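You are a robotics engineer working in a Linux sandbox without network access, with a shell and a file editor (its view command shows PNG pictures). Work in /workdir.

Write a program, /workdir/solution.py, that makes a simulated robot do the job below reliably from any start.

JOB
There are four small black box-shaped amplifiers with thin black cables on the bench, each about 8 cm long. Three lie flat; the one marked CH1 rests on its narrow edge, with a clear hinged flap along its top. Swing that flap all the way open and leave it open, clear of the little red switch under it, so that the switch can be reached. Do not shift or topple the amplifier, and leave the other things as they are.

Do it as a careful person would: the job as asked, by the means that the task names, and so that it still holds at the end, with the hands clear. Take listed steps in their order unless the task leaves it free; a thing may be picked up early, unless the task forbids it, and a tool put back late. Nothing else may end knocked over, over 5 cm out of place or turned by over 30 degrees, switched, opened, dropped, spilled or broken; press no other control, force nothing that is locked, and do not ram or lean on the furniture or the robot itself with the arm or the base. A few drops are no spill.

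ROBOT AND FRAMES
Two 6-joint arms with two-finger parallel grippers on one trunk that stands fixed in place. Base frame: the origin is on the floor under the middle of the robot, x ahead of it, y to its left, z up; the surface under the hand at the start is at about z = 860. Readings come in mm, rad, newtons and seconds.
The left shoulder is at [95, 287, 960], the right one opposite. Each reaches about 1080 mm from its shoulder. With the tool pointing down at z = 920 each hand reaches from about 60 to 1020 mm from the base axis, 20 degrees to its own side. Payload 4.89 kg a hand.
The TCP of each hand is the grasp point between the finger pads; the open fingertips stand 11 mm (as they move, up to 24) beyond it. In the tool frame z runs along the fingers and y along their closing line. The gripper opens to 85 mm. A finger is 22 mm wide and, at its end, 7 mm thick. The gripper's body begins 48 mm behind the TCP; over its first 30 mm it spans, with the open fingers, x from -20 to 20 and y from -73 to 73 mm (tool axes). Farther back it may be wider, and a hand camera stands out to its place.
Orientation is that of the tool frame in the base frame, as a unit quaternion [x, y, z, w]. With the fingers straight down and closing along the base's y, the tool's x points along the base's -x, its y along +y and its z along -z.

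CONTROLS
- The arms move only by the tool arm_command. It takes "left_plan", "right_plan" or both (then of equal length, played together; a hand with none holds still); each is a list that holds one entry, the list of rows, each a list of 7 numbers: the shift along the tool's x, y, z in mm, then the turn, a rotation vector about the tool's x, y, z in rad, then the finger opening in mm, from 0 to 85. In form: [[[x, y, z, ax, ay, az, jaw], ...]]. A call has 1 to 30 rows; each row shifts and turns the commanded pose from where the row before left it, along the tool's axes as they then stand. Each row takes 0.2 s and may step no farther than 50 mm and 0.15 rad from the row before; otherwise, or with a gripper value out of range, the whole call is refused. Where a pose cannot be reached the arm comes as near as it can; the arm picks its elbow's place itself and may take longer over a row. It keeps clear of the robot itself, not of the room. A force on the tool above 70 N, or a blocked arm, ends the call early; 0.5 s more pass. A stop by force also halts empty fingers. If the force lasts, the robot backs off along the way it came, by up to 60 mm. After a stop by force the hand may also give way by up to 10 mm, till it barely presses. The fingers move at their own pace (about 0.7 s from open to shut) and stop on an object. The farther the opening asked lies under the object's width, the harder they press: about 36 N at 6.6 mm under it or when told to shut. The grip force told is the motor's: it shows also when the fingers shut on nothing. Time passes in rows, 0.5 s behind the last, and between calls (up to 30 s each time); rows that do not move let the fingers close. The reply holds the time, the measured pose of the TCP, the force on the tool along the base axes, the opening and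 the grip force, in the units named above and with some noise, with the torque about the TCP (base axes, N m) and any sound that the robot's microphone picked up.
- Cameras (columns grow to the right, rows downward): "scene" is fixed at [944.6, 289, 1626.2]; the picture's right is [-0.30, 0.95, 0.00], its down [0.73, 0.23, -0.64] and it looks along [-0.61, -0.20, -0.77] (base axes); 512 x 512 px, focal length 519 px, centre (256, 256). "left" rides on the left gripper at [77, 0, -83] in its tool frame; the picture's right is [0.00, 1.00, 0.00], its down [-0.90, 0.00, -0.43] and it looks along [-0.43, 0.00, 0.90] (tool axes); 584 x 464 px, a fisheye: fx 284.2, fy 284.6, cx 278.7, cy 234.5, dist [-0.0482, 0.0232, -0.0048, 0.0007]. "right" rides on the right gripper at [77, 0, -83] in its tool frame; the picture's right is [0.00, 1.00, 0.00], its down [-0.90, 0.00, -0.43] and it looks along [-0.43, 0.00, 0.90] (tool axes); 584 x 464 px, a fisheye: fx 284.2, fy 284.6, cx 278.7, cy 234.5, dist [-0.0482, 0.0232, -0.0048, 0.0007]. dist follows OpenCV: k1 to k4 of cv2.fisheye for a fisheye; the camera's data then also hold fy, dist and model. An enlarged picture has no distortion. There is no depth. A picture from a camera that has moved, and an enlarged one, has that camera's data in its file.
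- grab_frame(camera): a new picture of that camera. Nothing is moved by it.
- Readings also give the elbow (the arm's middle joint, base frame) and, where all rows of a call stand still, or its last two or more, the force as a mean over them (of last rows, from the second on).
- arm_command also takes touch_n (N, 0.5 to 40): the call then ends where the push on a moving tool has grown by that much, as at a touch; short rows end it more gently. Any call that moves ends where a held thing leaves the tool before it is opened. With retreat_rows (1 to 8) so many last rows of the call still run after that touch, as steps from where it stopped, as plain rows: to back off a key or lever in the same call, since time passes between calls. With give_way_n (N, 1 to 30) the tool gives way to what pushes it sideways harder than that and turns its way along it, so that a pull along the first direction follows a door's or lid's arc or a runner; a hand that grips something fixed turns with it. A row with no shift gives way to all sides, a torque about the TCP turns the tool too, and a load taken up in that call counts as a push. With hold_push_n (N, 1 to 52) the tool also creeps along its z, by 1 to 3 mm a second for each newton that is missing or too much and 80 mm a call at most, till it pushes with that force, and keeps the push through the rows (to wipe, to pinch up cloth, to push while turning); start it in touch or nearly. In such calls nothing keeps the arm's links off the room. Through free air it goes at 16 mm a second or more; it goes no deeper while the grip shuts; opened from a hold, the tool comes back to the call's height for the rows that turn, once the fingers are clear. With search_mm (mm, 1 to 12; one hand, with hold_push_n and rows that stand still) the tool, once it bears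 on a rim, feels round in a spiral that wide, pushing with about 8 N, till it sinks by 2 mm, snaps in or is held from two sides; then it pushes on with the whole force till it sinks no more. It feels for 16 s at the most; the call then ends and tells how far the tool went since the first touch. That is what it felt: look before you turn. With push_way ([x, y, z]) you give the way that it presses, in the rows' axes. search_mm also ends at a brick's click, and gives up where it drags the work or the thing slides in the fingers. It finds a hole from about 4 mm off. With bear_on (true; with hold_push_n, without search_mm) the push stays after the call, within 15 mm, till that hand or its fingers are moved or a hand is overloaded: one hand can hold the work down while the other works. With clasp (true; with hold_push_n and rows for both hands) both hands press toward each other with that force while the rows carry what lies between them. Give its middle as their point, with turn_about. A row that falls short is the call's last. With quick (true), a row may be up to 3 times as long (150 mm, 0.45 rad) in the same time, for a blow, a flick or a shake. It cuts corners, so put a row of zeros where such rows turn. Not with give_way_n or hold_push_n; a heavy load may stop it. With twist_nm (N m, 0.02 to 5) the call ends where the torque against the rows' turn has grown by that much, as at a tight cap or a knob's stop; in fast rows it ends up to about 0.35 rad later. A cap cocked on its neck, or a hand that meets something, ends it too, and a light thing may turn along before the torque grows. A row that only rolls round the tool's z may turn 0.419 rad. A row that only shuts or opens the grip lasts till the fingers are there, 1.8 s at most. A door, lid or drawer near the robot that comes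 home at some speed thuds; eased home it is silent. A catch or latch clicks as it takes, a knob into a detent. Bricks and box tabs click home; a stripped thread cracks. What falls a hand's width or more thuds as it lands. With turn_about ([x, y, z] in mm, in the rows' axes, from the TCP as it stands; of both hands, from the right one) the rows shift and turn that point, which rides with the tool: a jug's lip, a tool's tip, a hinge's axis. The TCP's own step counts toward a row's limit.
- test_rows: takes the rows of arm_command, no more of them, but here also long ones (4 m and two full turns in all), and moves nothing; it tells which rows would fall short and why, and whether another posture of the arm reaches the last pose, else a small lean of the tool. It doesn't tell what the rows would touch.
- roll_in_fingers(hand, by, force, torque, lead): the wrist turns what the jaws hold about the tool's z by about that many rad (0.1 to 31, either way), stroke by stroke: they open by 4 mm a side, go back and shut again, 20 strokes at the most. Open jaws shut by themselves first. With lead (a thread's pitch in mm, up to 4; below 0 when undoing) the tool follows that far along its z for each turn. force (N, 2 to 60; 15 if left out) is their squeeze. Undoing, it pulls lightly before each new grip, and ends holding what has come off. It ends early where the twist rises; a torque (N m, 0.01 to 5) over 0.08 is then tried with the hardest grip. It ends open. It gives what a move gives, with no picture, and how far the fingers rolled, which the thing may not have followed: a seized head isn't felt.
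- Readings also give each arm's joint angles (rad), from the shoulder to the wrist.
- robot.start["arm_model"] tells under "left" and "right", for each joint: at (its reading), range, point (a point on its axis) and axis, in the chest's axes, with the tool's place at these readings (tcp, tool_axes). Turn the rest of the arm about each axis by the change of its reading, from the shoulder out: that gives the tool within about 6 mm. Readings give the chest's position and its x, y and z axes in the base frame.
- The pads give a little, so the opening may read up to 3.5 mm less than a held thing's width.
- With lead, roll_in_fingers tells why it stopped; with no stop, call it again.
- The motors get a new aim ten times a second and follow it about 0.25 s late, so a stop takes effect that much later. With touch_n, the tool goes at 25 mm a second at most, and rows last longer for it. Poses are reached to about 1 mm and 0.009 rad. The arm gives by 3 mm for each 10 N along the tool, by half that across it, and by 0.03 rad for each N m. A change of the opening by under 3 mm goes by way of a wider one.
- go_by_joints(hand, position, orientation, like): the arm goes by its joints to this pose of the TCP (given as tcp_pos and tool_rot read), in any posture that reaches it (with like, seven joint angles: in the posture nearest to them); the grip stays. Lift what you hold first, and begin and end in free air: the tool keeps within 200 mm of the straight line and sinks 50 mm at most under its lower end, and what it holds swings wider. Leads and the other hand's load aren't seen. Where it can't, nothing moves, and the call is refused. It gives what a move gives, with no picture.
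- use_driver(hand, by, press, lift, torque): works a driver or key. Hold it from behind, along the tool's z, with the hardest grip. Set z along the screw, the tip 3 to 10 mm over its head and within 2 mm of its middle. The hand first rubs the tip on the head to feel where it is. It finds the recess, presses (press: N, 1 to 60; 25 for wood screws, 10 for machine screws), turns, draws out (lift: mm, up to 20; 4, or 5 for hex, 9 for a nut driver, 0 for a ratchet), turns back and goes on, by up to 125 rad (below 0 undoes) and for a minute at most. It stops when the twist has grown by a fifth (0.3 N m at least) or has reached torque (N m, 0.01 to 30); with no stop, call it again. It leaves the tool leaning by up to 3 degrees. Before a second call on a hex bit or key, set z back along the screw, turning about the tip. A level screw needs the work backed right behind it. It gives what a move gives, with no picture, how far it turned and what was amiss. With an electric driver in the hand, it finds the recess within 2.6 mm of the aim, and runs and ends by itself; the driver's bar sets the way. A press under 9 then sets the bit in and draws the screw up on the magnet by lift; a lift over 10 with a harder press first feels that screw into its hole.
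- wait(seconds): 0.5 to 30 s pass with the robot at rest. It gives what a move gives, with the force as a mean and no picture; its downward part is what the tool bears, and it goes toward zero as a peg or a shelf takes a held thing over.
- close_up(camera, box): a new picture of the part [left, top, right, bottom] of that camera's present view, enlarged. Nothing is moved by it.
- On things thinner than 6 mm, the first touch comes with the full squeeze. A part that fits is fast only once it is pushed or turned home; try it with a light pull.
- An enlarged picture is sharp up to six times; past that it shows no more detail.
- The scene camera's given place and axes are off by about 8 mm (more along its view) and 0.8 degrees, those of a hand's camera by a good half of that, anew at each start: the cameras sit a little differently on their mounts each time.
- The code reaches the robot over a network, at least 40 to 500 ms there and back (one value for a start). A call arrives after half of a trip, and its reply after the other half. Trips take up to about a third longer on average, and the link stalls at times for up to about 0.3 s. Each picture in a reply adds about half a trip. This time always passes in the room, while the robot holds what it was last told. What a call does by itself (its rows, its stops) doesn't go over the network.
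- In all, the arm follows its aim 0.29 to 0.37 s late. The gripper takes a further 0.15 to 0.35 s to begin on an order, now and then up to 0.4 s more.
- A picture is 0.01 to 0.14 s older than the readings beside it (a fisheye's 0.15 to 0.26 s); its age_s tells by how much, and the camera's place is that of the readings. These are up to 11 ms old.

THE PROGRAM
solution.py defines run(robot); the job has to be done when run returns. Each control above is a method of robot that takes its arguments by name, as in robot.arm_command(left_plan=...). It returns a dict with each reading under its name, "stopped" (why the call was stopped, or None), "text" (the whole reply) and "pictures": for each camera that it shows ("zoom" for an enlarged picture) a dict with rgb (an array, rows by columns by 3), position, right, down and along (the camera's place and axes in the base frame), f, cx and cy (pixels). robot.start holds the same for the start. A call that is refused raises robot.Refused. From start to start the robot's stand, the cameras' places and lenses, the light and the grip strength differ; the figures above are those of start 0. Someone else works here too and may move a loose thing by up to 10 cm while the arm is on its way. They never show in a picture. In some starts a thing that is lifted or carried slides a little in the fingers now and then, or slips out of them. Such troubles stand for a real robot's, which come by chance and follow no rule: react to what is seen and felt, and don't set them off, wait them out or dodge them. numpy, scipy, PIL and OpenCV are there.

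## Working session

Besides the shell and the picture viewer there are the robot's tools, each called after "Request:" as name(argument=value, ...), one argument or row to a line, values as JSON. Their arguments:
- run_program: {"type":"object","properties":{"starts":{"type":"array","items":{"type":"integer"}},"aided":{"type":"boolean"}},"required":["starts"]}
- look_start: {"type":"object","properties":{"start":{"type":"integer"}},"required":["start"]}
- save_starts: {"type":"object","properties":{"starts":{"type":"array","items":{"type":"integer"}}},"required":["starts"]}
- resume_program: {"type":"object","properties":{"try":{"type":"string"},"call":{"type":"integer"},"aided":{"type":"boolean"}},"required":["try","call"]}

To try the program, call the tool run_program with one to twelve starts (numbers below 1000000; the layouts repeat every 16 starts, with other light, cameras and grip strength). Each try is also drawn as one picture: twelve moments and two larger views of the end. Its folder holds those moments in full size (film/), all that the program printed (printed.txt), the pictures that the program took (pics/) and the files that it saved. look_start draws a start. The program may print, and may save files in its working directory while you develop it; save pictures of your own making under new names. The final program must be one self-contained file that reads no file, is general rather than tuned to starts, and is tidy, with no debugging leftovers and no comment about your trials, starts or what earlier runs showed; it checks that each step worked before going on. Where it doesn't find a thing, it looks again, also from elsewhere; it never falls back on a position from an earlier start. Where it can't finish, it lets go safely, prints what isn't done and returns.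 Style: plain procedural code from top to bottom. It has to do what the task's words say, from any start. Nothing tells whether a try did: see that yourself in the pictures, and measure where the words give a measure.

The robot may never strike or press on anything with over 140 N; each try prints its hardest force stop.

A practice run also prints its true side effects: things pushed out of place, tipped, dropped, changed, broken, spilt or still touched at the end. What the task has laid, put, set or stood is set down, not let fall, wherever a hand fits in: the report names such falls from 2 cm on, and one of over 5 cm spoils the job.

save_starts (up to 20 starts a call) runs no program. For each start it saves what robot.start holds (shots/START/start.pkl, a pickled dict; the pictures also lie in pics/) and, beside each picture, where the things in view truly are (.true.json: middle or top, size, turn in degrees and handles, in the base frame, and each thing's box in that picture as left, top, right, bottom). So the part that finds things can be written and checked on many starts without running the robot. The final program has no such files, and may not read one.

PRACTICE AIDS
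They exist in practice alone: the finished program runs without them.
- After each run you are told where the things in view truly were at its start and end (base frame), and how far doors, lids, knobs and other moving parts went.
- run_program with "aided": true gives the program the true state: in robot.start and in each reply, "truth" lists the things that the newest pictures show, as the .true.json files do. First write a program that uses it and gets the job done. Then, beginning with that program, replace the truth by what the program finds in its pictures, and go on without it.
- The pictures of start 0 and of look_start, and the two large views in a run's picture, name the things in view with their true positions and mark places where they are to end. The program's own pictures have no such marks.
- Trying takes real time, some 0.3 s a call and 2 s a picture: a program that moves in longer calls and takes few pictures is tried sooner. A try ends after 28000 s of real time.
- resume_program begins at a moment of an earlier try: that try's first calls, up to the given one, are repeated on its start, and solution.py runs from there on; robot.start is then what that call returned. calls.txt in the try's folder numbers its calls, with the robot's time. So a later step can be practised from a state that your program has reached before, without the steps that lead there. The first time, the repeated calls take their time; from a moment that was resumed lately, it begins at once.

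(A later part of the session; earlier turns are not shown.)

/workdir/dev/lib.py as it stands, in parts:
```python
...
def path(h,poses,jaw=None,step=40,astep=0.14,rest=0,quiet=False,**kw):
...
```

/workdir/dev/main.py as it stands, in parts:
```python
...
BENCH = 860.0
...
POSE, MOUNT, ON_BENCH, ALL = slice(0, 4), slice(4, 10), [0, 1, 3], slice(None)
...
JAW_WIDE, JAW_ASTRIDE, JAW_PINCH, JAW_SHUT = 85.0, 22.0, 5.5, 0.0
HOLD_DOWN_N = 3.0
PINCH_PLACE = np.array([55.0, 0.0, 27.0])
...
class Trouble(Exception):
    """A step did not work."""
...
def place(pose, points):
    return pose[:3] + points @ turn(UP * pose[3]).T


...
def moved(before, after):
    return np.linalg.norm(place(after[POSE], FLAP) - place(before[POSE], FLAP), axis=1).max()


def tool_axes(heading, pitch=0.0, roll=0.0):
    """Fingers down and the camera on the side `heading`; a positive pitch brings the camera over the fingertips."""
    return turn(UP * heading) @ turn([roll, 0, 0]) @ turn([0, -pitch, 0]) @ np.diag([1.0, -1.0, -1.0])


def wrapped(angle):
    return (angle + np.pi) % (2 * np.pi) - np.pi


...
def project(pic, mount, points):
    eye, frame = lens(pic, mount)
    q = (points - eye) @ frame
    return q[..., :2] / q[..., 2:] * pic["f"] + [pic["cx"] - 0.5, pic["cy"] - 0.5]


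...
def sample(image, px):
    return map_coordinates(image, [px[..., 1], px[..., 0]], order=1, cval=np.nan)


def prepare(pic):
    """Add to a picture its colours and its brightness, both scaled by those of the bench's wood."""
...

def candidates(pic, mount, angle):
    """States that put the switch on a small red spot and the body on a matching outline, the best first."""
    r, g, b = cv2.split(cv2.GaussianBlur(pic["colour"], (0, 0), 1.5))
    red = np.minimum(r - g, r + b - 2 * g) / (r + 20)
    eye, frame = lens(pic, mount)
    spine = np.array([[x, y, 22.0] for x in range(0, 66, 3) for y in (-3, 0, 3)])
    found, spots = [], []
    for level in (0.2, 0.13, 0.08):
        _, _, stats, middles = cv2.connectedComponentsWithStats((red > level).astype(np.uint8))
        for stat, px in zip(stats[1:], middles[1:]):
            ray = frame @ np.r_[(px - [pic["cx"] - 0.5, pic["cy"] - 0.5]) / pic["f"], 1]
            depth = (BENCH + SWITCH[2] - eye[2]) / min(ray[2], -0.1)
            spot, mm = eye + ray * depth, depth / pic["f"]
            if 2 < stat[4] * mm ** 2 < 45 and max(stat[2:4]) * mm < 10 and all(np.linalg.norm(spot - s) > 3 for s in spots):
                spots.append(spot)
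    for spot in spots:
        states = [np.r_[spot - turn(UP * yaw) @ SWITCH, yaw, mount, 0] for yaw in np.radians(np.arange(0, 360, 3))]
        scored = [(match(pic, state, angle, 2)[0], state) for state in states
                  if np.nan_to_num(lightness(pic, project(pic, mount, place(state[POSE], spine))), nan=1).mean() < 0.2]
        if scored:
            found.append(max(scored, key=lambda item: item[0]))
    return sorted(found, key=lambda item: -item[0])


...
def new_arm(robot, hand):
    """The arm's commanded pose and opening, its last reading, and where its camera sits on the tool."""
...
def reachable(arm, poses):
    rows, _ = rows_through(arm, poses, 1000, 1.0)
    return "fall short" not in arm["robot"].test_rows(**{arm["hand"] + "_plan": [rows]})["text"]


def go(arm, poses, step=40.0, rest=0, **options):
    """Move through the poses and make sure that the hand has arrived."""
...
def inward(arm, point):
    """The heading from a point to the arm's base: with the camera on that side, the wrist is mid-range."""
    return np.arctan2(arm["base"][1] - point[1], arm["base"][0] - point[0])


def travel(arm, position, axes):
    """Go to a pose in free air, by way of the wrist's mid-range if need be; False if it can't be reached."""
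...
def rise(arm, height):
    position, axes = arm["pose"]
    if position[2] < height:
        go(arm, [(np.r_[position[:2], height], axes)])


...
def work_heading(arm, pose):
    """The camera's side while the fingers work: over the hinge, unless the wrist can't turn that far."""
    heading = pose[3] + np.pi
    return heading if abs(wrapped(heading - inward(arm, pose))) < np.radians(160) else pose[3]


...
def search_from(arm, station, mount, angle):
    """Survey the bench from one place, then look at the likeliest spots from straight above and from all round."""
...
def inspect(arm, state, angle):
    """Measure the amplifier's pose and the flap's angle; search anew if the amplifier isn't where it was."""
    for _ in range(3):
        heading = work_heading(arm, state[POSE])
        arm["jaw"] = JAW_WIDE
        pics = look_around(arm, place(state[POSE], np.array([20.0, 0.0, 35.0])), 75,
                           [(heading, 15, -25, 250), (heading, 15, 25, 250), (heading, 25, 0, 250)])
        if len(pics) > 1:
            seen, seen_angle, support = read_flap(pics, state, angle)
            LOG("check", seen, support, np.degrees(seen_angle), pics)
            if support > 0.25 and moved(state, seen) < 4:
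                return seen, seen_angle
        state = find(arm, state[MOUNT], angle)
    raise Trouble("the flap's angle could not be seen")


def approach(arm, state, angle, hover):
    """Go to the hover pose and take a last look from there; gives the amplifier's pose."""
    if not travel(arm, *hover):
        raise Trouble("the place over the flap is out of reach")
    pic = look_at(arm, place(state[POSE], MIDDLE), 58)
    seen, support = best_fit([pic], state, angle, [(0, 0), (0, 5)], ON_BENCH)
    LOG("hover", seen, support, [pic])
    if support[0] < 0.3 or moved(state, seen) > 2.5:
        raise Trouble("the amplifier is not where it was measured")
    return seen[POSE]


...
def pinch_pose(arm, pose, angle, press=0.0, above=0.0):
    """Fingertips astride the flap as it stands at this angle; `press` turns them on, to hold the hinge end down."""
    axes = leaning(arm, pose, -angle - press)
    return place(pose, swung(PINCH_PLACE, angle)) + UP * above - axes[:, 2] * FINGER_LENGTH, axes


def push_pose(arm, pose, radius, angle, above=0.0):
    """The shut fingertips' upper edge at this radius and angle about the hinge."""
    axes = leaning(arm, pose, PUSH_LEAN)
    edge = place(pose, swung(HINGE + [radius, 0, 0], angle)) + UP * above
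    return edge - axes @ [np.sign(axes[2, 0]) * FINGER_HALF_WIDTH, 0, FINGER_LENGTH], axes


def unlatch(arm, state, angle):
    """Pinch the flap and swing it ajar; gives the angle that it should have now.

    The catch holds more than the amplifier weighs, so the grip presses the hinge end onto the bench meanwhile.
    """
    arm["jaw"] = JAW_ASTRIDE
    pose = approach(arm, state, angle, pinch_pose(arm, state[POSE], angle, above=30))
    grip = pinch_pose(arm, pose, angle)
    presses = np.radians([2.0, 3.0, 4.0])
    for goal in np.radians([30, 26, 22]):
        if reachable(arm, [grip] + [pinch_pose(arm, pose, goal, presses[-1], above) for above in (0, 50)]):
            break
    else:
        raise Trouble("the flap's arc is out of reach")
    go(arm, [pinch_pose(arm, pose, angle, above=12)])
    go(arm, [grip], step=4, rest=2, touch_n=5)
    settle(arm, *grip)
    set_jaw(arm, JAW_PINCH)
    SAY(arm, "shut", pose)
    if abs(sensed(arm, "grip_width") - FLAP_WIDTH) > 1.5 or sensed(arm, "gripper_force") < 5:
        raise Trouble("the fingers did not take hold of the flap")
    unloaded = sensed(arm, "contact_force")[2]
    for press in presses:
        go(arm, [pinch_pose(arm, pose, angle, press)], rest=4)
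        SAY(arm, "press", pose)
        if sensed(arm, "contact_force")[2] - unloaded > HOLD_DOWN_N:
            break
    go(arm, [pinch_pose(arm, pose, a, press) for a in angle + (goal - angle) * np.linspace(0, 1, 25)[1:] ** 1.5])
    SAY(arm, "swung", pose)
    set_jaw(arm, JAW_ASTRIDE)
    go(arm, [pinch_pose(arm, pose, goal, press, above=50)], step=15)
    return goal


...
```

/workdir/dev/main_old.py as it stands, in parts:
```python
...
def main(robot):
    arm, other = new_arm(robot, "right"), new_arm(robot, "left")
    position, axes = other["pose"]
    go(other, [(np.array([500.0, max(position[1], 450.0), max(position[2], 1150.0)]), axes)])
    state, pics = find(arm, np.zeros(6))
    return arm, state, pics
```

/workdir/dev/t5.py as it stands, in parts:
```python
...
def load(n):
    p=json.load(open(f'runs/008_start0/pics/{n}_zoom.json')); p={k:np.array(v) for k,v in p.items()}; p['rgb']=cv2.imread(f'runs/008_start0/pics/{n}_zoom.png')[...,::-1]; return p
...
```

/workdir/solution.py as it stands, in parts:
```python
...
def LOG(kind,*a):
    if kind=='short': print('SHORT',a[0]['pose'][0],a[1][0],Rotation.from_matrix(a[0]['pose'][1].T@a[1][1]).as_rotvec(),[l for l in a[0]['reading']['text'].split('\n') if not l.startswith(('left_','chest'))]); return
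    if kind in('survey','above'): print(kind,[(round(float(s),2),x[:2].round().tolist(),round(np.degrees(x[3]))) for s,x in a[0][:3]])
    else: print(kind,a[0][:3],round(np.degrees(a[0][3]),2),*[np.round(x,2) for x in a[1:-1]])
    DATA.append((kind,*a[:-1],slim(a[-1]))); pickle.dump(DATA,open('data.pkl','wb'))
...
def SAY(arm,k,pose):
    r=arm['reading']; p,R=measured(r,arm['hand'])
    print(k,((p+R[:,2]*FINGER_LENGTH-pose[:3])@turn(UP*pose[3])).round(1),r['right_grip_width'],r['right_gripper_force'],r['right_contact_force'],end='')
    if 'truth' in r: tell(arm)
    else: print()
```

Request:
run_program(
  starts=[1,3,5],
  aided=true,
)

```text
start 1: the program ran to its end; ended at 122 s after 77 calls; force stops 0; side effects: none; picture: runs/018_start1/film.png
truly, at the start (base frame, mm): fibre amplifier cover middle [617.0, 16.0, 888.0], turned to -0.0 degrees (shut 0.0, open 110.0); carton lid middle [527.0, -362.0, 972.0], turned to -0.0 degrees (shut 0.0, open 175.0); parts carton middle [525.0, -362.0, 916.0], turned 91.0 degrees; black sensor lead middle [650.0, 113.0, 865.0]; cable marker sleeve middle [665.0, 135.0, 863.0], turned 38.0 degrees; grey cable coil middle [559.0, -148.0, 867.0], turned -10.0 degrees; grey sensor lead middle [620.0, -220.0, 866.0]; black sensor lead middle [618.0, 71.0, 867.0]; black cable coil middle [570.0, 46.0, 870.0], turned 47.0 degrees; black sensor lead middle [710.0, 141.0, 863.0]; grey sensor lead middle [665.0, -332.0, 876.0]; angled pick head middle [676.0, -144.0, 871.0], turned 49.0 degrees; angled pick head plunger middle [686.0, -193.0, 873.0], slid to -0.0 (shut 0.0, open 5.0); fibre amplifier middle [663.0, 62.0, 867.0], turned 108.0 degrees; side pick head plunger middle [688.0, -266.0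, 872.0], slid to -0.0 (shut 0.0, open 5.0); fibre amplifier middle [619.0, 22.0, 872.0], turned 75.0 degrees
truly, at the end (base frame, mm): fibre amplifier cover middle [630.0, 63.0, 917.0], turned to 110.0 degrees (shut 0.0, open 110.0); fibre amplifier mode switch middle [610.0, -10.0, 886.0], slid to 0.0 (shut 0.0, open 3.0); fibre amplifier middle [619.0, 22.0, 872.0], turned 75.0 degrees; black sensor lead middle [654.0, -20.0, 874.0]; fibre amplifier middle [629.0, -23.0, 865.0], turned 72.0 degrees; black sensor lead middle [628.0, 14.0, 864.0]; black sensor lead middle [661.0, 26.0, 868.0]; fibre amplifier cover middle [642.0, -34.0, 865.0], turned to -0.0 degrees (shut 0.0, open 110.0); fibre amplifier middle [682.0, -49.0, 876.0], turned 124.0 degrees; cable marker sleeve middle [637.0, 24.0, 863.0], turned 37.0 degrees; fibre amplifier cover middle [672.0, -63.0, 874.0], turned to 0.0 degrees (shut 0.0, open 110.0); black cable coil middle [570.0, 46.0, 870.0], turned 48.0 degrees; black sensor lead middle [617.0, 71.0, 867.0]; black cable coil middle [674.0, -36.0, 867.0], turned -98.0 degrees; fibre amplifier middle [662.0, 63.0, 866.0], turned 108.0 degrees; fibre amplifier cover middle [679.0, 62.0, 868.0], turned to -0.0 degrees (shut 0.0, open 110.0)
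truly, parts that move: fibre amplifier cover turns from 0 (shut) to 110 (open) degrees: -0 at the start, -0 to -0 on the way, -0 at the end; carton lid turns from 0 (shut) to 175 (open) degrees: -0 at the start, -0 to -0 on the way, -0 at the end; angled pick head plunger slides from 0 (shut) to 5 (open) mm: -0 at the start, -0 to -0 on the way, -0 at the end; side pick head plunger slides from 0 (shut) to 5 (open) mm: -0 at the start, -0 to -0 on the way, -0 at the end; fibre amplifier cover turns from 0 (shut) to 110 (open) degrees: -0 at the start, -0 to 105.7 on the way, 105.7 at the end; sprung pick pad slides from 0 (shut) to 3 (open) mm: -0 at the start, -0 to -0 on the way, -0 at the end; fibre amplifier cover turns from 0 (shut) to 110 (open) degrees: 0 at the start, 0 to 0 on the way, 0 at the end; upright head plunger slides from 0 (shut) to 5 (open) mm: -0 at the start, -0 to -0 on the way, -0 at the end
survey [(0.39, [625.0, 47.0], 252), (0.33, [621.0, 48.0], 258), (0.09, [641.0, -35.0], 309)]
close [626.18  48.55 860.34] 255.25 [0.55 0.48 0.26 0.65 0.63 0.47]
hover [626.24  47.77 860.34] 255.17 [0.42]
shut [55.7  0.4 27. ] 9.4 14.3 [-0.7, -1.1, -0.5]   TRUE pivot [627.0, 49.0, 886.0] axis [-0.97, 0.26, 0.02] now -0.0 tilt 1 CH2 [627.0, -21.0, 865.0] 76.0
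press [55.3 -0.1 27.9] 9.4 14.8 [-0.3, -0.7, 2.4]   TRUE pivot [627.0, 50.0, 886.0] axis [-0.97, 0.26, 0.0] now 1.0 tilt 0 CH2 [629.0, -23.0, 865.0] 72.0
press [55.2  0.1 28.2] 9.4 14.5 [0.4, 0.3, 2.9]   TRUE pivot [627.0, 50.0, 886.0] axis [-0.97, 0.26, 0.01] now 1.4 tilt 0 CH2 [629.0, -23.0, 865.0] 72.0
swung [47.3 -0.3 55.3] 9.4 15.0 [0.1, -0.9, 4.6]   TRUE pivot [626.0, 49.0, 886.0] axis [-0.97, 0.25, 0.0] now 29.9 tilt 0 CH2 [629.0, -23.0, 865.0] 72.0
check [626.08  48.76 860.34] 255.5 0.57 30.0
hover [625.97  48.75 860.34] 255.54 [0.58]
pushed [-11.6   0.5  76. ] 0.2 18.9 [-0.1, -0.5, -0.3]   TRUE pivot [626.0, 50.0, 886.0] axis [-0.97, 0.25, 0.0] now 110.0 tilt 0 CH2 [629.0, -23.0, 865.0] 72.0
check [626.2   49.11 860.34] 255.37 0.38 110.0
The flap is all the way open.

start 3: the program ran to its end; ended at 132 s after 84 calls; force stops 0; side effects: none; picture: runs/018_start3/film.png
truly, at the start (base frame, mm): fibre amplifier cover middle [567.0, 66.0, 888.0], turned to -0.0 degrees (shut 0.0, open 110.0); carton lid middle [477.0, -312.0, 972.0], turned to -0.0 degrees (shut 0.0, open 175.0); grey cable coil middle [509.0, -98.0, 867.0], turned -10.0 degrees; grey sensor lead middle [570.0, -170.0, 866.0]; black sensor lead middle [600.0, 163.0, 865.0]; cable marker sleeve middle [615.0, 185.0, 863.0], turned 38.0 degrees; angled pick head middle [626.0, -94.0, 871.0], turned 49.0 degrees; black sensor lead middle [568.0, 121.0, 867.0]; sprung pick pad middle [628.0, -57.0, 875.0], slid to -0.0 (shut 0.0, open 3.0); parts carton middle [475.0, -312.0, 916.0], turned 91.0 degrees; black cable coil middle [520.0, 96.0, 870.0], turned 47.0 degrees; angled pick head plunger middle [636.0, -143.0, 873.0], slid to -0.0 (shut 0.0, open 5.0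); fibre amplifier cover middle [622.0, -13.0, 874.0], turned to 0.0 degrees (shut 0.0, open 110.0); fibre amplifier middle [577.0, 29.0, 865.0], turned 76.0 degrees; black sensor lead middle [660.0, 191.0, 863.0]; fibre amplifier cover middle [590.0, 20.0, 865.0], turned to 0.0 degrees (shut 0.0, open 110.0)
truly, at the end (base frame, mm): fibre amplifier cover middle [580.0, 112.0, 917.0], turned to 110.0 degrees (shut 0.0, open 110.0); fibre amplifier mode switch middle [559.0, 40.0, 886.0], slid to 0.0 (shut 0.0, open 3.0); fibre amplifier middle [568.0, 72.0, 872.0], turned 74.0 degrees; black sensor lead middle [603.0, 30.0, 874.0]; fibre amplifier middle [577.0, 29.0, 865.0], turned 76.0 degrees; black sensor lead middle [577.0, 65.0, 864.0]; black sensor lead middle [610.0, 76.0, 868.0]; fibre amplifier cover middle [590.0, 20.0, 865.0], turned to 0.0 degrees (shut 0.0, open 110.0); fibre amplifier middle [631.0, 1.0, 876.0], turned 124.0 degrees; fibre amplifier cover middle [622.0, -13.0, 874.0], turned to 0.0 degrees (shut 0.0, open 110.0); cable marker sleeve middle [587.0, 74.0, 863.0], turned 35.0 degrees; black cable coil middle [520.0, 96.0, 870.0], turned 47.0 degrees; black sensor lead middle [568.0, 120.0, 867.0]; black cable coil middle [624.0, 14.0, 867.0], turned -97.0 degrees; fibre amplifier middle [613.0, 112.0, 867.0], turned 108.0 degrees; fibre amplifier cover middle [629.0, 111.0, 868.0], turned to -0.0 degrees (shut 0.0, open 110.0)
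truly, parts that move: fibre amplifier cover turns from 0 (shut) to 110 (open) degrees: -0 at the start, -0 to 110 on the way, 110 at the end; carton lid turns from 0 (shut) to 175 (open) degrees: -0 at the start, -0 to -0 on the way, -0 at the end; sprung pick pad slides from 0 (shut) to 3 (open) mm: -0 at the start, -0 to -0 on the way, -0 at the end; angled pick head plunger slides from 0 (shut) to 5 (open) mm: -0 at the start, -0 to -0 on the way, -0 at the end; fibre amplifier cover turns from 0 (shut) to 110 (open) degrees: 0 at the start, 0 to 0 on the way, 0 at the end; fibre amplifier cover turns from 0 (shut) to 110 (open) degrees: 0 at the start, 0 to 0 on the way, 0 at the end; fibre amplifier cover turns from 0 (shut) to 110 (open) degrees: -0 at the start, -0 to -0 on the way, -0 at the end; fibre amplifier mode switch slides from 0 (shut) to 3 (open) mm: -0 at the start, -0 to -0 on the way, 0 at the end
survey [(0.16, [583.0, 55.0], 264), (0.14, [571.0, 101.0], 258), (0.05, [591.0, 13.0], 312)]
above [(0.43, [574.0, 98.0], 255)]
close [576.33  99.09 860.25] 254.84 [0.44 0.42 0.27 0.79 0.64 0.29]
hover [576.32  99.23 860.25] 254.95 [0.62]
shut [54.4 -0.3 26.7] 9.8 17.8 [-1.1, 0.4, 0.1]   TRUE pivot [576.0, 99.0, 886.0] axis [-0.97, 0.26, -0.01] now -0.0 tilt 0 CH2 [577.0, 29.0, 865.0] 76.0
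press [54.6 -0.3 28.3] 9.8 18.0 [-0.3, -1.0, 3.1]   TRUE pivot [576.0, 99.0, 886.0] axis [-0.97, 0.26, -0.01] now 1.6 tilt 1 CH2 [577.0, 29.0, 865.0] 76.0
press [54.6 -0.2 27.8] 9.8 17.8 [0.3, -0.4, 2.9]   TRUE pivot [576.0, 99.0, 886.0] axis [-0.97, 0.26, -0.01] now 1.3 tilt 0 CH2 [577.0, 29.0, 865.0] 76.0
press [55.  -0.1 27.7] 9.8 17.9 [-0.9, -0.1, 3.1]   TRUE pivot [576.0, 99.0, 886.0] axis [-0.97, 0.26, 0.0] now 1.3 tilt 0 CH2 [577.0, 29.0, 865.0] 76.0
swung [47.2 -0.5 54.5] 9.8 17.7 [0.1, -0.2, 0.9]   TRUE pivot [576.0, 98.0, 886.0] axis [-0.97, 0.26, 0.0] now 31.1 tilt 0 CH2 [577.0, 29.0, 865.0] 76.0
check [576.1   98.14 860.25] 254.65 0.49 31.0
hover [576.11  98.46 860.25] 254.77 [0.82]
pushed [-12.3  -0.7  75.9] 0.0 18.2 [0.6, -0.1, 0.4]   TRUE pivot [576.0, 99.0, 886.0] axis [-0.96, 0.27, 0.0] now 110.0 tilt 1 CH2 [577.0, 29.0, 865.0] 76.0
check [575.91  98.68 860.25] 254.45 0.31 110.0
The flap is all the way open.

start 5: the program ran to its end; ended at 115 s after 76 calls; force stops 0; side effects: none; picture: runs/018_start5/film.png
truly, at the start (base frame, mm): fibre amplifier cover middle [617.0, -34.0, 888.0], turned to -0.0 degrees (shut 0.0, open 110.0); carton lid middle [527.0, -412.0, 972.0], turned to -0.0 degrees (shut 0.0, open 175.0); parts carton middle [525.0, -412.0, 916.0], turned 91.0 degrees; black sensor lead middle [650.0, 63.0, 865.0]; black sensor lead middle [618.0, 21.0, 867.0]; cable marker sleeve middle [665.0, 85.0, 863.0], turned 38.0 degrees; black cable coil middle [570.0, -4.0, 870.0], turned 47.0 degrees; grey cable coil middle [559.0, -198.0, 867.0], turned -10.0 degrees; fibre amplifier middle [619.0, -28.0, 872.0], turned 75.0 degrees; grey sensor lead middle [620.0, -270.0, 866.0]; fibre amplifier middle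 [663.0, 12.0, 867.0], turned 108.0 degrees; black sensor lead middle [710.0, 91.0, 863.0]; fibre amplifier cover middle [679.0, 11.0, 868.0], turned to -0.0 degrees (shut 0.0, open 110.0); black cable coil middle [709.0, 49.0, 864.0], turned 90.0 degrees; cable marker sleeve middle [637.0, -26.0, 863.0], turned 35.0 degrees; black sensor lead middle [660.0, -24.0, 868.0]
truly, at the end (base frame, mm): fibre amplifier cover middle [630.0, 12.0, 917.0], turned to 110.0 degrees (shut 0.0, open 110.0); fibre amplifier mode switch middle [611.0, -60.0, 886.0], slid to 0.0 (shut 0.0, open 3.0); fibre amplifier middle [619.0, -28.0, 872.0], turned 75.0 degrees; black sensor lead middle [654.0, -70.0, 874.0]; fibre amplifier middle [629.0, -73.0, 865.0], turned 73.0 degrees; black sensor lead middle [628.0, -35.0, 864.0]; black sensor lead middle [661.0, -24.0, 868.0]; fibre amplifier cover middle [642.0, -83.0, 865.0], turned to -0.0 degrees (shut 0.0, open 110.0); fibre amplifier middle [682.0, -99.0, 876.0], turned 124.0 degrees; cable marker sleeve middle [637.0, -26.0, 863.0], turned 36.0 degrees; fibre amplifier cover middle [672.0, -113.0, 874.0], turned to 0.0 degrees (shut 0.0, open 110.0); black cable coil middle [570.0, -4.0, 870.0], turned 48.0 degrees; black sensor lead middle [618.0, 21.0, 867.0]; black cable coil middle [674.0, -86.0, 867.0], turned -98.0 degrees; fibre amplifier middle [662.0, 12.0, 866.0], turned 108.0 degrees; fibre amplifier cover middle [679.0, 12.0, 868.0], turned to -0.0 degrees (shut 0.0, open 110.0)
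truly, parts that move: fibre amplifier cover turns from 0 (shut) to 110 (open) degrees: -0 at the start, -0 to 110 on the way, 110 at the end; carton lid turns from 0 (shut) to 175 (open) degrees: -0 at the start, -0 to -0 on the way, -0 at the end; fibre amplifier cover turns from 0 (shut) to 110 (open) degrees: -0 at the start, -0 to -0 on the way, -0 at the end; side pick head plunger slides from 0 (shut) to 5 (open) mm: -0 at the start, -0 to -0 on the way, -0 at the end; angled pick head plunger slides from 0 (shut) to 5 (open) mm: -0 at the start, -0 to -0 on the way, -0 at the end; sprung pick pad slides from 0 (shut) to 3 (open) mm: -0 at the start, -0 to -0 on the way, -0 at the end; fibre amplifier cover turns from 0 (shut) to 110 (open) degrees: 0 at the start, 0 to 0 on the way, 0 at the end; upright head plunger slides from 0 (shut) to 5 (open) mm: -0 at the start, -0 to -0 on the way, -0 at the end
survey [(0.46, [628.0, -8.0], 255), (0.09, [656.0, -82.0], 297), (0.07, [631.0, -53.0], 330)]
close [626.13  -1.56 860.09] 255.21 [0.4  0.48 0.28 0.89 0.63 0.43]
hover [626.45  -1.69 860.09] 255.02 [0.54]
shut [54.8  0.5 27.4] 9.6 10.2 [0.0, 0.5, -0.1]   TRUE pivot [627.0, -1.0, 886.0] axis [-0.97, 0.25, 0.03] now -0.0 tilt 2 CH2 [627.0, -71.0, 865.0] 76.0
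press [55.3  0.4 27.8] 9.6 10.4 [-0.2, 0.1, 1.6]   TRUE pivot [627.0, -1.0, 886.0] axis [-0.97, 0.25, 0.02] now 0.7 tilt 1 CH2 [627.0, -71.0, 865.0] 76.0
press [54.6  0.2 27.5] 9.6 10.3 [-0.2, -0.9, 2.6]   TRUE pivot [627.0, 0.0, 886.0] axis [-0.97, 0.25, 0.01] now -0.0 tilt 1 CH2 [629.0, -73.0, 865.0] 73.0
press [54.6  0.2 28.1] 9.6 9.8 [0.0, 0.5, 0.7]   TRUE pivot [627.0, 0.0, 886.0] axis [-0.97, 0.25, 0.0] now 1.0 tilt 0 CH2 [629.0, -73.0, 865.0] 73.0
swung [47.2 -0.3 54.5] 9.6 9.9 [1.0, -0.7, 1.3]   TRUE pivot [626.0, -1.0, 886.0] axis [-0.97, 0.25, 0.0] now 29.7 tilt 0 CH2 [629.0, -73.0, 865.0] 73.0
check [626.34  -1.65 860.09] 255.41 0.59 30.0
hover [626.28  -1.36 860.09] 255.36 [0.88]
pushed [-12.3   0.4  75.4] 0.0 13.2 [0.0, 0.8, 0.4]   TRUE pivot [626.0, 0.0, 886.0] axis [-0.97, 0.25, 0.0] now 110.0 tilt 1 CH2 [629.0, -73.0, 865.0] 73.0
check [626.54  -1.25 860.09] 255.11 0.39 110.0
The flap is all the way open.
```

```bash
cd /workdir; python3 - <<'E'
s=open('dev/main.py').read()
s=s.replace('''def candidates(''','''def freer_side(pic, state):
    """The side of the amplifier, +1 or -1 along its y, on which more bare wood shows."""
    warmth = (pic["colour"][..., 0] - pic["colour"][..., 2]) / (pic["colour"][..., 0] + 20)
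    strips = [place(state[POSE], np.array([[x, 8.0 * side, 5.0] for x in range(0, 66, 2)])) for side in (1, -1)]
    plus, minus = (np.nan_to_num(sample(warmth, project(pic, state[MOUNT], strip))).mean() for strip in strips)
    return np.sign(plus - minus)


def candidates(''')
s=s.replace('''    """Go to the hover pose and take a last look from there; gives the amplifier's pose."""''','''    """Go to the hover pose and take a last look; gives the pose to work by, a hair away from any close neighbour."""''')
s=s.replace('''    if support[0] < 0.3 or moved(state, seen) > 2.5:
        raise Trouble("the amplifier is not where it was measured")
    return seen[POSE]
''','''    if support[0] < 0.25 or moved(state, seen) > 2.0:
        raise Trouble("the amplifier is not where it was measured")
    print("side", freer_side(pic, state)) #DEV
    return np.r_[place(state[POSE], np.array([0.0, 0.5 * freer_side(pic, state), 0.0])), state[3]]
''')
s=s.replace("if support > 0.25 and moved(state, seen) < 4:","if support > 0.2 and moved(state, seen) < 4:")
s=s.replace("HOLD_DOWN_N = 3.0","HOLD_DOWN_N = 2.0")
s=s.replace("presses = np.radians([2.0, 3.0, 4.0])","presses, reserve = np.radians([2.0, 3.0]), np.radians(1.5)")
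s=s.replace("pinch_pose(arm, pose, goal, presses[-1], above)","pinch_pose(arm, pose, goal, presses[-1] + reserve, above)")
s=s.replace('''    go(arm, [pinch_pose(arm, pose, a, press) for a in angle + (goal - angle) * np.linspace(0, 1, 25)[1:] ** 1.5])
''','''    swings = (goal - angle) * np.linspace(0, 1, 25)[1:] ** 1.5
    go(arm, [pinch_pose(arm, pose, angle + swing, press + min(swing / 4, reserve)) for swing in swings])
''')
s=s.replace("pinch_pose(arm, pose, goal, press, above=50)","pinch_pose(arm, pose, goal, press + reserve, above=50)")
open('dev/main.py','w').write(s)
E
cat > dev/final.sh <<'E'
#!/bin/sh
grep -v -e '^ *LOG(' -e '^ *SAY(' -e '#DEV' /workdir/dev/main.py > /workdir/solution.py
E
chmod +x dev/final.sh
cat > dev/t12.py <<'E'
import sys,pickle,glob; sys.path.insert(0,'dev')
from main import *
for f in sorted(glob.glob('runs/01[3-9]*/data.pkl')):
    D=pickle.load(open(f,'rb')); print(f,[freer_side(prepare(d[-1][0]),d[1]) for d in D if d[0]=='hover'])
E
python3 dev/t12.py; dev/final.sh; sed -n '/the arm$/,$p' solution.py
```

```text
runs/013_start0/data.pkl [np.float32(-1.0)]
runs/014_start1/data.pkl [np.float32(-1.0), np.float32(-1.0)]
runs/014_start2/data.pkl [np.float32(-1.0), np.float32(-1.0)]
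runs/015_start3/data.pkl []
runs/015_start4/data.pkl [np.float32(-1.0), np.float32(-1.0)]
runs/015_start5/data.pkl [np.float32(-1.0), np.float32(-1.0), np.float32(-1.0), np.float32(-1.0), np.float32(-1.0)]
runs/015_start6/data.pkl [np.float32(-1.0), np.float32(-1.0)]
runs/018_start1/data.pkl [np.float32(-1.0), np.float32(-1.0)]
runs/018_start3/data.pkl [np.float32(-1.0), np.float32(-1.0)]
runs/018_start5/data.pkl [np.float32(-1.0), np.float32(-1.0)]
# ---------------------------------------------------------------- the arm

def measured(reading, hand):
    return np.array(reading[hand + "_tcp_pos"], float), Rotation.from_quat(reading[hand + "_tool_rot"]).as_matrix()


def sensed(arm, name):
    return arm["reading"][arm["hand"] + "_" + name]


def new_arm(robot, hand):
    """The arm's commanded pose and opening, its last reading, and where its camera sits on the tool."""
    position, axes = measured(robot.start, hand)
    pic = robot.start["pictures"][hand]
    return {"robot": robot, "hand": hand, "pose": (position, axes), "jaw": JAW_WIDE, "reading": robot.start,
            "camera": pic, "eye": (pic["position"] - position) @ axes,
            "view": axes.T @ np.column_stack([pic["right"], pic["down"], pic["along"]]),
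            "base": np.array(robot.start["arm_model"][hand]["point"][0])}


def rows_through(arm, poses, step, swivel):
    """Rows that lead through the poses, rounded as the robot takes them, and the pose where they end."""
    position, axes = arm["pose"]
    rows = []
    for goal, goal_axes in poses:
        origin, origin_axes = position, axes
        whole = Rotation.from_matrix(axes.T @ goal_axes).as_rotvec()
        count = int(max(np.linalg.norm(goal - origin) / step, np.linalg.norm(whole) / swivel)) + 1
        for share in np.arange(1, count + 1) / count:
            shift = np.round((origin + (goal - origin) * share - position) @ axes, 1)
            twist = np.round(Rotation.from_matrix(axes.T @ origin_axes @ turn(whole * share)).as_rotvec(), 3)
            rows.append([*shift.tolist(), *twist.tolist(), arm["jaw"]])
            position, axes = position + axes @ shift, axes @ turn(twist)
    return rows, (position, axes)


def reachable(arm, poses):
    rows, _ = rows_through(arm, poses, 1000, 1.0)
    return "fall short" not in arm["robot"].test_rows(**{arm["hand"] + "_plan": [rows]})["text"]


def go(arm, poses, step=40.0, rest=0, **options):
    """Move through the poses and make sure that the hand has arrived."""
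    rows, end = rows_through(arm, poses, step, 0.14)
    rows += [[0.0] * 6 + [arm["jaw"]]] * rest
    for first in range(0, len(rows), 30):
        arm["reading"] = arm["robot"].arm_command(**{arm["hand"] + "_plan": [rows[first:first + 30]]}, **options)
        if arm["reading"]["stopped"]:
            break
    arm["pose"] = measured(arm["reading"], arm["hand"])
    if arm["reading"]["stopped"] or np.linalg.norm(arm["pose"][0] - end[0]) > 8:
        raise Trouble("the hand did not arrive: " + (arm["reading"]["stopped"] or "out of reach"))
    arm["pose"] = end


def settle(arm, position, axes):
    """Take out what the hand's reading still lacks of this pose."""
    for _ in range(4):
        actual = measured(arm["reading"], arm["hand"])[0]
        if np.abs(actual - position).max() < 0.8:
            return
        arm["pose"] = (position + 0.6 * (actual - position), axes)
        go(arm, [(position, axes)], rest=2)
    if np.abs(measured(arm["reading"], arm["hand"])[0] - position).max() > 1.3:
        raise Trouble("the hand did not settle in its place")


def set_jaw(arm, opening):
    arm["jaw"] = opening
    go(arm, [], rest=5)


def inward(arm, point):
    """The heading from a point to the arm's base: with the camera on that side, the wrist is mid-range."""
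    return np.arctan2(arm["base"][1] - point[1], arm["base"][0] - point[0])


def travel(arm, position, axes):
    """Go to a pose in free air, by way of the wrist's mid-range if need be; False if it can't be reached."""
    middle = (arm["pose"][0] + position) / 2
    for poses in ([(position, axes)], [(middle, tool_axes(inward(arm, middle))), (position, axes)]):
        if reachable(arm, poses):
            go(arm, poses, rest=3)
            return True
    return False


def rise(arm, height):
    position, axes = arm["pose"]
    if position[2] < height:
        go(arm, [(np.r_[position[:2], height], axes)])


def enlarge(arm, offset, half):
    """An enlarged picture of the square at `offset` px from the middle of the hand camera's view."""
    rows, columns = arm["camera"]["rgb"].shape[:2]
    half = int(min(half, rows / 2))
    x = int(np.clip(arm["camera"]["cx"] + offset[0], half, columns - half))
    y = int(np.clip(arm["camera"]["cy"] + offset[1], half, rows - half))
    return prepare(arm["robot"].close_up(camera=arm["hand"], box=[x - half, y - half, x + half, y + half])["pictures"]["zoom"])


def look_at(arm, point, radius):
    position, axes = arm["pose"]
    q = ((point - position) @ axes - arm["eye"]) @ arm["view"]
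    f = arm["camera"]["f"]
    return enlarge(arm, f * np.arctan(q[:2] / q[2]), f * np.arctan(radius / np.linalg.norm(q)))


def look_around(arm, point, radius, views):
    """Pictures of a point from those of the views (heading, pitch, roll, distance) that can be reached."""
    pics = []
    for heading, pitch, roll, distance in views:
        axes = tool_axes(heading, np.radians(pitch), np.radians(roll))
        if travel(arm, point - axes @ (arm["eye"] + arm["view"][:, 2] * distance), axes):
            pics.append(look_at(arm, point, radius))
    return pics


# ---------------------------------------------------------------- looking

def work_heading(arm, pose):
    """The camera's side while the fingers work: over the hinge, unless the wrist can't turn that far."""
    heading = pose[3] + np.pi
    return heading if abs(wrapped(heading - inward(arm, pose))) < np.radians(160) else pose[3]


def measure_closely(arm, state, angle):
    """Fit the pose and the camera's mount to views from all round; None if they don't show the standing amplifier."""
    heading = work_heading(arm, state[POSE])
    neutral = inward(arm, state[POSE])
    roll = wrapped(heading - neutral)
    across, opposite = (neutral + np.clip(roll - np.copysign(k * np.pi / 2, roll), -2.5, 2.5) for k in (1, 2))
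    near = 190 + 70 * np.sin(angle)
    pics = look_around(arm, place(state[POSE], MIDDLE), 58 + 25 * np.sin(angle), [
        (opposite, 10, 0, near), (across, -8, 0, near), (across, 20, 0, near), (heading, 25, 0, near + 70),
        (heading, 15, 25, near), (heading, 15, -25, near)])
    if len(pics) < 4:
        return None
    state, support = best_fit(pics, state, angle, [(change, 16) for change in (-4, -2, 0, 2, 4)], ALL)
    return state if support.min() > 0.15 and support.mean() > 0.35 and abs(state[2] - BENCH) < 10 else None


def search_from(arm, station, mount, angle):
    """Survey the bench from one place, then look at the likeliest spots from straight above and from all round."""
    if not travel(arm, station, tool_axes(np.pi)):
        return None
    tiles = [enlarge(arm, (u, v), 73) for v in (-10, -140) for u in (-130, 130, 0)]
    found = candidates(stitch(tiles), mount, angle)
    for score, guess in found[:3]:
        if 0.05 < score < 0.3:
            middle = place(guess[POSE], MIDDLE)
            pics = look_around(arm, middle, 90, [(inward(arm, middle), 25, 0, 280)])
            score, guess = (candidates(pics[0], mount, angle) + [(0, None)])[0] if pics else (score, guess)
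        state = measure_closely(arm, guess, angle) if score > 0.2 else None
        if state is not None:
            return state
    return None


def find(arm, mount, angle):
    """Search the bench from several places until a close look confirms the amplifier."""
    for x, y in ((600, 0), (560, 110), (640, -130), (500, -40), (660, 80), (520, 220), (600, -280)):
        rise(arm, BENCH + 200)
        arm["jaw"] = JAW_WIDE
        try:
            state = search_from(arm, np.array([x, y, BENCH + 260]), mount, angle)
        except Trouble as trouble:
            print("Looking from elsewhere, since", trouble)
            continue
        if state is not None:
            return state
    raise Trouble("no amplifier that stands on its edge was found")


def read_flap(pics, state, angle):
    """The state and the flap's angle that the pictures show, and how well they fit, starting from a guess."""
    for _ in range(2):
        seen, support = best_fit(pics, state, angle, [(0, 0), (0, 5)], ON_BENCH)
        angle = flap_angle(pics, seen)
    return seen, angle, support.mean()


def inspect(arm, state, angle):
    """Measure the amplifier's pose and the flap's angle; search anew if the amplifier isn't where it was."""
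    for _ in range(3):
        heading = work_heading(arm, state[POSE])
        arm["jaw"] = JAW_WIDE
        pics = look_around(arm, place(state[POSE], np.array([20.0, 0.0, 35.0])), 75,
                           [(heading, 15, -25, 250), (heading, 15, 25, 250), (heading, 25, 0, 250)])
        if len(pics) > 1:
            seen, seen_angle, support = read_flap(pics, state, angle)
            if support > 0.2 and moved(state, seen) < 4:
                return seen, seen_angle
        state = find(arm, state[MOUNT], angle)
    raise Trouble("the flap's angle could not be seen")


def approach(arm, state, angle, hover):
    """Go to the hover pose and take a last look; gives the pose to work by, a hair away from any close neighbour."""
    if not travel(arm, *hover):
        raise Trouble("the place over the flap is out of reach")
    pic = look_at(arm, place(state[POSE], MIDDLE), 58)
    seen, support = best_fit([pic], state, angle, [(0, 0), (0, 5)], ON_BENCH)
    if support[0] < 0.25 or moved(state, seen) > 2.0:
        raise Trouble("the amplifier is not where it was measured")
    return np.r_[place(state[POSE], np.array([0.0, 0.5 * freer_side(pic, state), 0.0])), state[3]]


# ---------------------------------------------------------------- the job

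def leaning(arm, pose, lean):
    """Tool axes with the fingers closing across the amplifier and the hand leaning towards the flap's free end."""
    heading = work_heading(arm, pose)
    return tool_axes(heading, -np.sign(np.cos(heading - pose[3])) * lean)


def pinch_pose(arm, pose, angle, press=0.0, above=0.0):
    """Fingertips astride the flap as it stands at this angle; `press` turns them on, to hold the hinge end down."""
    axes = leaning(arm, pose, -angle - press)
    return place(pose, swung(PINCH_PLACE, angle)) + UP * above - axes[:, 2] * FINGER_LENGTH, axes


def push_pose(arm, pose, radius, angle, above=0.0):
    """The shut fingertips' upper edge at this radius and angle about the hinge."""
    axes = leaning(arm, pose, PUSH_LEAN)
    edge = place(pose, swung(HINGE + [radius, 0, 0], angle)) + UP * above
    return edge - axes @ [np.sign(axes[2, 0]) * FINGER_HALF_WIDTH, 0, FINGER_LENGTH], axes


def unlatch(arm, state, angle):
    """Pinch the flap and swing it ajar; gives the angle that it should have now.

    The catch holds more than the amplifier weighs, so the grip presses the hinge end onto the bench meanwhile.
    """
    arm["jaw"] = JAW_ASTRIDE
    pose = approach(arm, state, angle, pinch_pose(arm, state[POSE], angle, above=30))
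    grip = pinch_pose(arm, pose, angle)
    presses, reserve = np.radians([2.0, 3.0]), np.radians(1.5)
    for goal in np.radians([30, 26, 22]):
        if reachable(arm, [grip] + [pinch_pose(arm, pose, goal, presses[-1] + reserve, above) for above in (0, 50)]):
            break
    else:
        raise Trouble("the flap's arc is out of reach")
    go(arm, [pinch_pose(arm, pose, angle, above=12)])
    go(arm, [grip], step=4, rest=2, touch_n=5)
    settle(arm, *grip)
    set_jaw(arm, JAW_PINCH)
    if abs(sensed(arm, "grip_width") - FLAP_WIDTH) > 1.5 or sensed(arm, "gripper_force") < 5:
        raise Trouble("the fingers did not take hold of the flap")
    unloaded = sensed(arm, "contact_force")[2]
    for press in presses:
        go(arm, [pinch_pose(arm, pose, angle, press)], rest=4)
        if sensed(arm, "contact_force")[2] - unloaded > HOLD_DOWN_N:
            break
    swings = (goal - angle) * np.linspace(0, 1, 25)[1:] ** 1.5
    go(arm, [pinch_pose(arm, pose, angle + swing, press + min(swing / 4, reserve)) for swing in swings])
    set_jaw(arm, JAW_ASTRIDE)
    go(arm, [pinch_pose(arm, pose, goal, press + reserve, above=50)], step=15)
    return goal


def push_open(arm, state, angle):
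    """Put the shut fingertips under the flap and push it round to its stop; gives the angle that it should have now."""
    arm["jaw"] = JAW_SHUT
    pose = approach(arm, state, angle, push_pose(arm, state[POSE], 76, 0.0, above=95))
    first, last = angle - np.radians(9), STOP + np.radians(1.5)
    entry = [push_pose(arm, pose, 76, first, above=20), push_pose(arm, pose, 76, first), push_pose(arm, pose, PUSH_RADIUS, first)]
    arc = [push_pose(arm, pose, PUSH_RADIUS, a) for a in np.linspace(first, last, int((last - first) / 0.05) + 2)[1:]]
    leave = [push_pose(arm, pose, PUSH_RADIUS, a) for a in np.radians([109, 106, 95])] + [push_pose(arm, pose, 110, np.pi / 2)]
    if not reachable(arm, entry + arc[::3] + leave):
        raise Trouble("the flap's arc is out of reach")
    go(arm, entry[:1], step=20)
    go(arm, entry[1:2], step=5, rest=2, touch_n=5)
    settle(arm, *entry[1])
    go(arm, entry[2:], step=5, touch_n=5)
    go(arm, arc, rest=1)
    go(arm, leave, step=15)
    return STOP


def let_go(arm):
    """Free the flap, if it is pinched, and lift the hand clear of it."""
    if arm["jaw"] == JAW_PINCH:
        set_jaw(arm, JAW_ASTRIDE)
    rise(arm, BENCH + 150)


def open_flap(arm):
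    angle = 0.0
    state = find(arm, np.zeros(6), angle)
    for _ in range(8):
        try:
            angle = unlatch(arm, state, angle) if angle < AJAR else push_open(arm, state, angle)
        except Trouble as trouble:
            print("Looking again, since", trouble)
            let_go(arm)
        state, angle = inspect(arm, state, angle)
        if angle > OPEN_ENOUGH:
            return
    raise Trouble(f"it stays at about {np.degrees(angle):.0f} degrees")


def run(robot):
    arm, other = new_arm(robot, "right"), new_arm(robot, "left")
    try:
        position, axes = other["pose"]
        travel(other, np.array([500.0, max(position[1], 450.0), max(position[2], BENCH + 290)]), axes)
        open_flap(arm)
        print("The flap is all the way open.")
    except (Trouble, robot.Refused) as trouble:
        print("Not done: the flap is not known to be open:", trouble)
    try:
        let_go(arm)
        rise(arm, BENCH + 250)
    except (Trouble, robot.Refused) as trouble:
        print("The hand could not be lifted all the way:", trouble)
```

```bash
cd /workdir; python3 - <<'E'
s=open('dev/main.py').read()
s=s.replace('''        if reachable(arm, poses):
            go(arm, poses, rest=3)
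            return True
    return False
''','''        if reachable(arm, poses):
            try:
                go(arm, poses, rest=3)
                return True
            except Trouble as trouble:
                print("Leaving out this place, since", trouble)
                rise(arm, BENCH + 200)
                break
    return False
''')
s=s.replace('''        try:
            state = search_from(arm, np.array([x, y, BENCH + 260]), mount, angle)
        except Trouble as trouble:
            print("Looking from elsewhere, since", trouble)
            continue
''','''        state = search_from(arm, np.array([x, y, BENCH + 260]), mount, angle)
''')
s=s.replace('''            score, guess = (candidates(pics[0], mount, angle) + [(0, None)])[0] if pics else (score, guess)
''','''            score, guess = max([(score, guess)] + [item for pic in pics for item in candidates(pic, mount, angle)],
                               key=lambda item: item[0])
''')
open('dev/main.py','w').write(s)
E
cat > dev/e14.py <<'E'
def run(robot):
    arms={h:new_arm(robot,h) for h in('right','left')}; d=np.radians
    for h,o,park in(('right','left',450),('left','right',-450)):
        travel(arms[o],np.array([450.,park,1200]),tool_axes(np.pi)); arm=arms[h]
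        travel(arm,np.array([550.,50,1120]),tool_axes(np.pi)); print(h)
        for x in (480,560,640,720):
            row=[]
            for y in(-100,0,100,200):
                pose=np.array([x,y,860,d(255.1)]); hd=work_heading(arm,pose); pre=[(np.array([x,y,1050.]),tool_axes(inward(arm,pose))),(np.array([x,y,1000.]),tool_axes(hd))]
                R=lambda ps:'Y' if reachable(arm,pre+ps) else '-'
                row.append(('h' if abs(wrapped(hd-pose[3]))>1 else 'f')+''.join(R([pinch_pose(arm,pose,0),pinch_pose(arm,pose,d(g),d(4.5)),pinch_pose(arm,pose,d(g),d(4.5),50)]) for g in(30,22))+R([push_pose(arm,pose,76,0.4),push_pose(arm,pose,59,d(111))]))
            print(x,row)
E
cat dev/main.py dev/log.py dev/e14.py > solution.py
```

```text
(no output)
```

Request:
run_program(
  starts=[1],
  aided=true,
)

```text
start 1: the program ran to its end; ended at 47 s after 104 calls; force stops 0; side effects: none; picture: runs/019_start1/film.png
truly, at the start (base frame, mm): fibre amplifier cover middle [617.0, 16.0, 888.0], turned to -0.0 degrees (shut 0.0, open 110.0); carton lid middle [527.0, -362.0, 972.0], turned to -0.0 degrees (shut 0.0, open 175.0); parts carton middle [525.0, -362.0, 916.0], turned 91.0 degrees; black sensor lead middle [650.0, 113.0, 865.0]; cable marker sleeve middle [665.0, 135.0, 863.0], turned 38.0 degrees; grey cable coil middle [559.0, -148.0, 867.0], turned -10.0 degrees; grey sensor lead middle [620.0, -220.0, 866.0]; black sensor lead middle [618.0, 71.0, 867.0]; black cable coil middle [570.0, 46.0, 870.0], turned 47.0 degrees; black sensor lead middle [710.0, 141.0, 863.0]; grey sensor lead middle [665.0, -332.0, 876.0]; angled pick head middle [676.0, -144.0, 871.0], turned 49.0 degrees; angled pick head plunger middle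 [686.0, -193.0, 873.0], slid to -0.0 (shut 0.0, open 5.0); fibre amplifier middle [663.0, 62.0, 867.0], turned 108.0 degrees; side pick head plunger middle [688.0, -266.0, 872.0], slid to -0.0 (shut 0.0, open 5.0); fibre amplifier middle [619.0, 22.0, 872.0], turned 75.0 degrees
truly, at the end (base frame, mm): fibre amplifier cover middle [617.0, 16.0, 888.0], turned to -0.0 degrees (shut 0.0, open 110.0); black cable coil middle [570.0, 46.0, 870.0], turned 47.0 degrees; carton lid middle [527.0, -362.0, 972.0], turned to -0.0 degrees (shut 0.0, open 175.0); fibre amplifier middle [619.0, 22.0, 872.0], turned 75.0 degrees; black sensor lead middle [618.0, 71.0, 867.0]; cable marker sleeve middle [637.0, 24.0, 863.0], turned 35.0 degrees; black sensor lead middle [660.0, 26.0, 868.0]; fibre amplifier middle [627.0, -21.0, 865.0], turned 76.0 degrees; fibre amplifier middle [663.0, 62.0, 867.0], turned 108.0 degrees; black sensor lead middle [650.0, 113.0, 865.0]; fibre amplifier cover middle [640.0, -30.0, 865.0], turned to 0.0 degrees (shut 0.0, open 110.0); fibre amplifier cover middle [679.0, 61.0, 868.0], turned to -0.0 degrees (shut 0.0, open 110.0); cable marker sleeve middle [665.0, 135.0, 863.0], turned 38.0 degrees; black cable coil middle [674.0, -36.0, 867.0], turned -97.0 degrees; fibre amplifier middle [681.0, -49.0, 876.0], turned 124.0 degrees; fibre amplifier cover middle [672.0, -63.0, 874.0], turned to 0.0 degrees (shut 0.0, open 110.0)
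truly, parts that move: fibre amplifier cover turns from 0 (shut) to 110 (open) degrees: -0 at the start, -0 to -0 on the way, -0 at the end; carton lid turns from 0 (shut) to 175 (open) degrees: -0 at the start, -0 to -0 on the way, -0 at the end; angled pick head plunger slides from 0 (shut) to 5 (open) mm: -0 at the start, -0 to -0 on the way, -0 at the end; side pick head plunger slides from 0 (shut) to 5 (open) mm: -0 at the start, -0 to -0 on the way, -0 at the end; fibre amplifier cover turns from 0 (shut) to 110 (open) degrees: -0 at the start, -0 to -0 on the way, -0 at the end; sprung pick pad slides from 0 (shut) to 3 (open) mm: -0 at the start, -0 to -0 on the way, -0 at the end; fibre amplifier cover turns from 0 (shut) to 110 (open) degrees: 0 at the start, 0 to 0 on the way, 0 at the end; upright head plunger slides from 0 (shut) to 5 (open) mm: -0 at the start, -0 to -0 on the way, -0 at the end
right
480 ['hYYY', 'hYYY', 'hYYY', 'fYYY']
560 ['hYYY', 'hYYY', 'hYYY', 'h-YY']
640 ['hYYY', 'hYYY', 'hYYY', 'h--Y']
720 ['hYYY', 'hYYY', 'h--Y', 'h---']
left
480 ['hYYY', 'hYYY', 'hYYY', 'hYYY']
560 ['hYYY', 'hYYY', 'hYYY', 'hYYY']
640 ['hYYY', 'hYYY', 'hYYY', 'hYYY']
720 ['hYY-', 'hYYY', 'hYYY', 'hYYY']
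```

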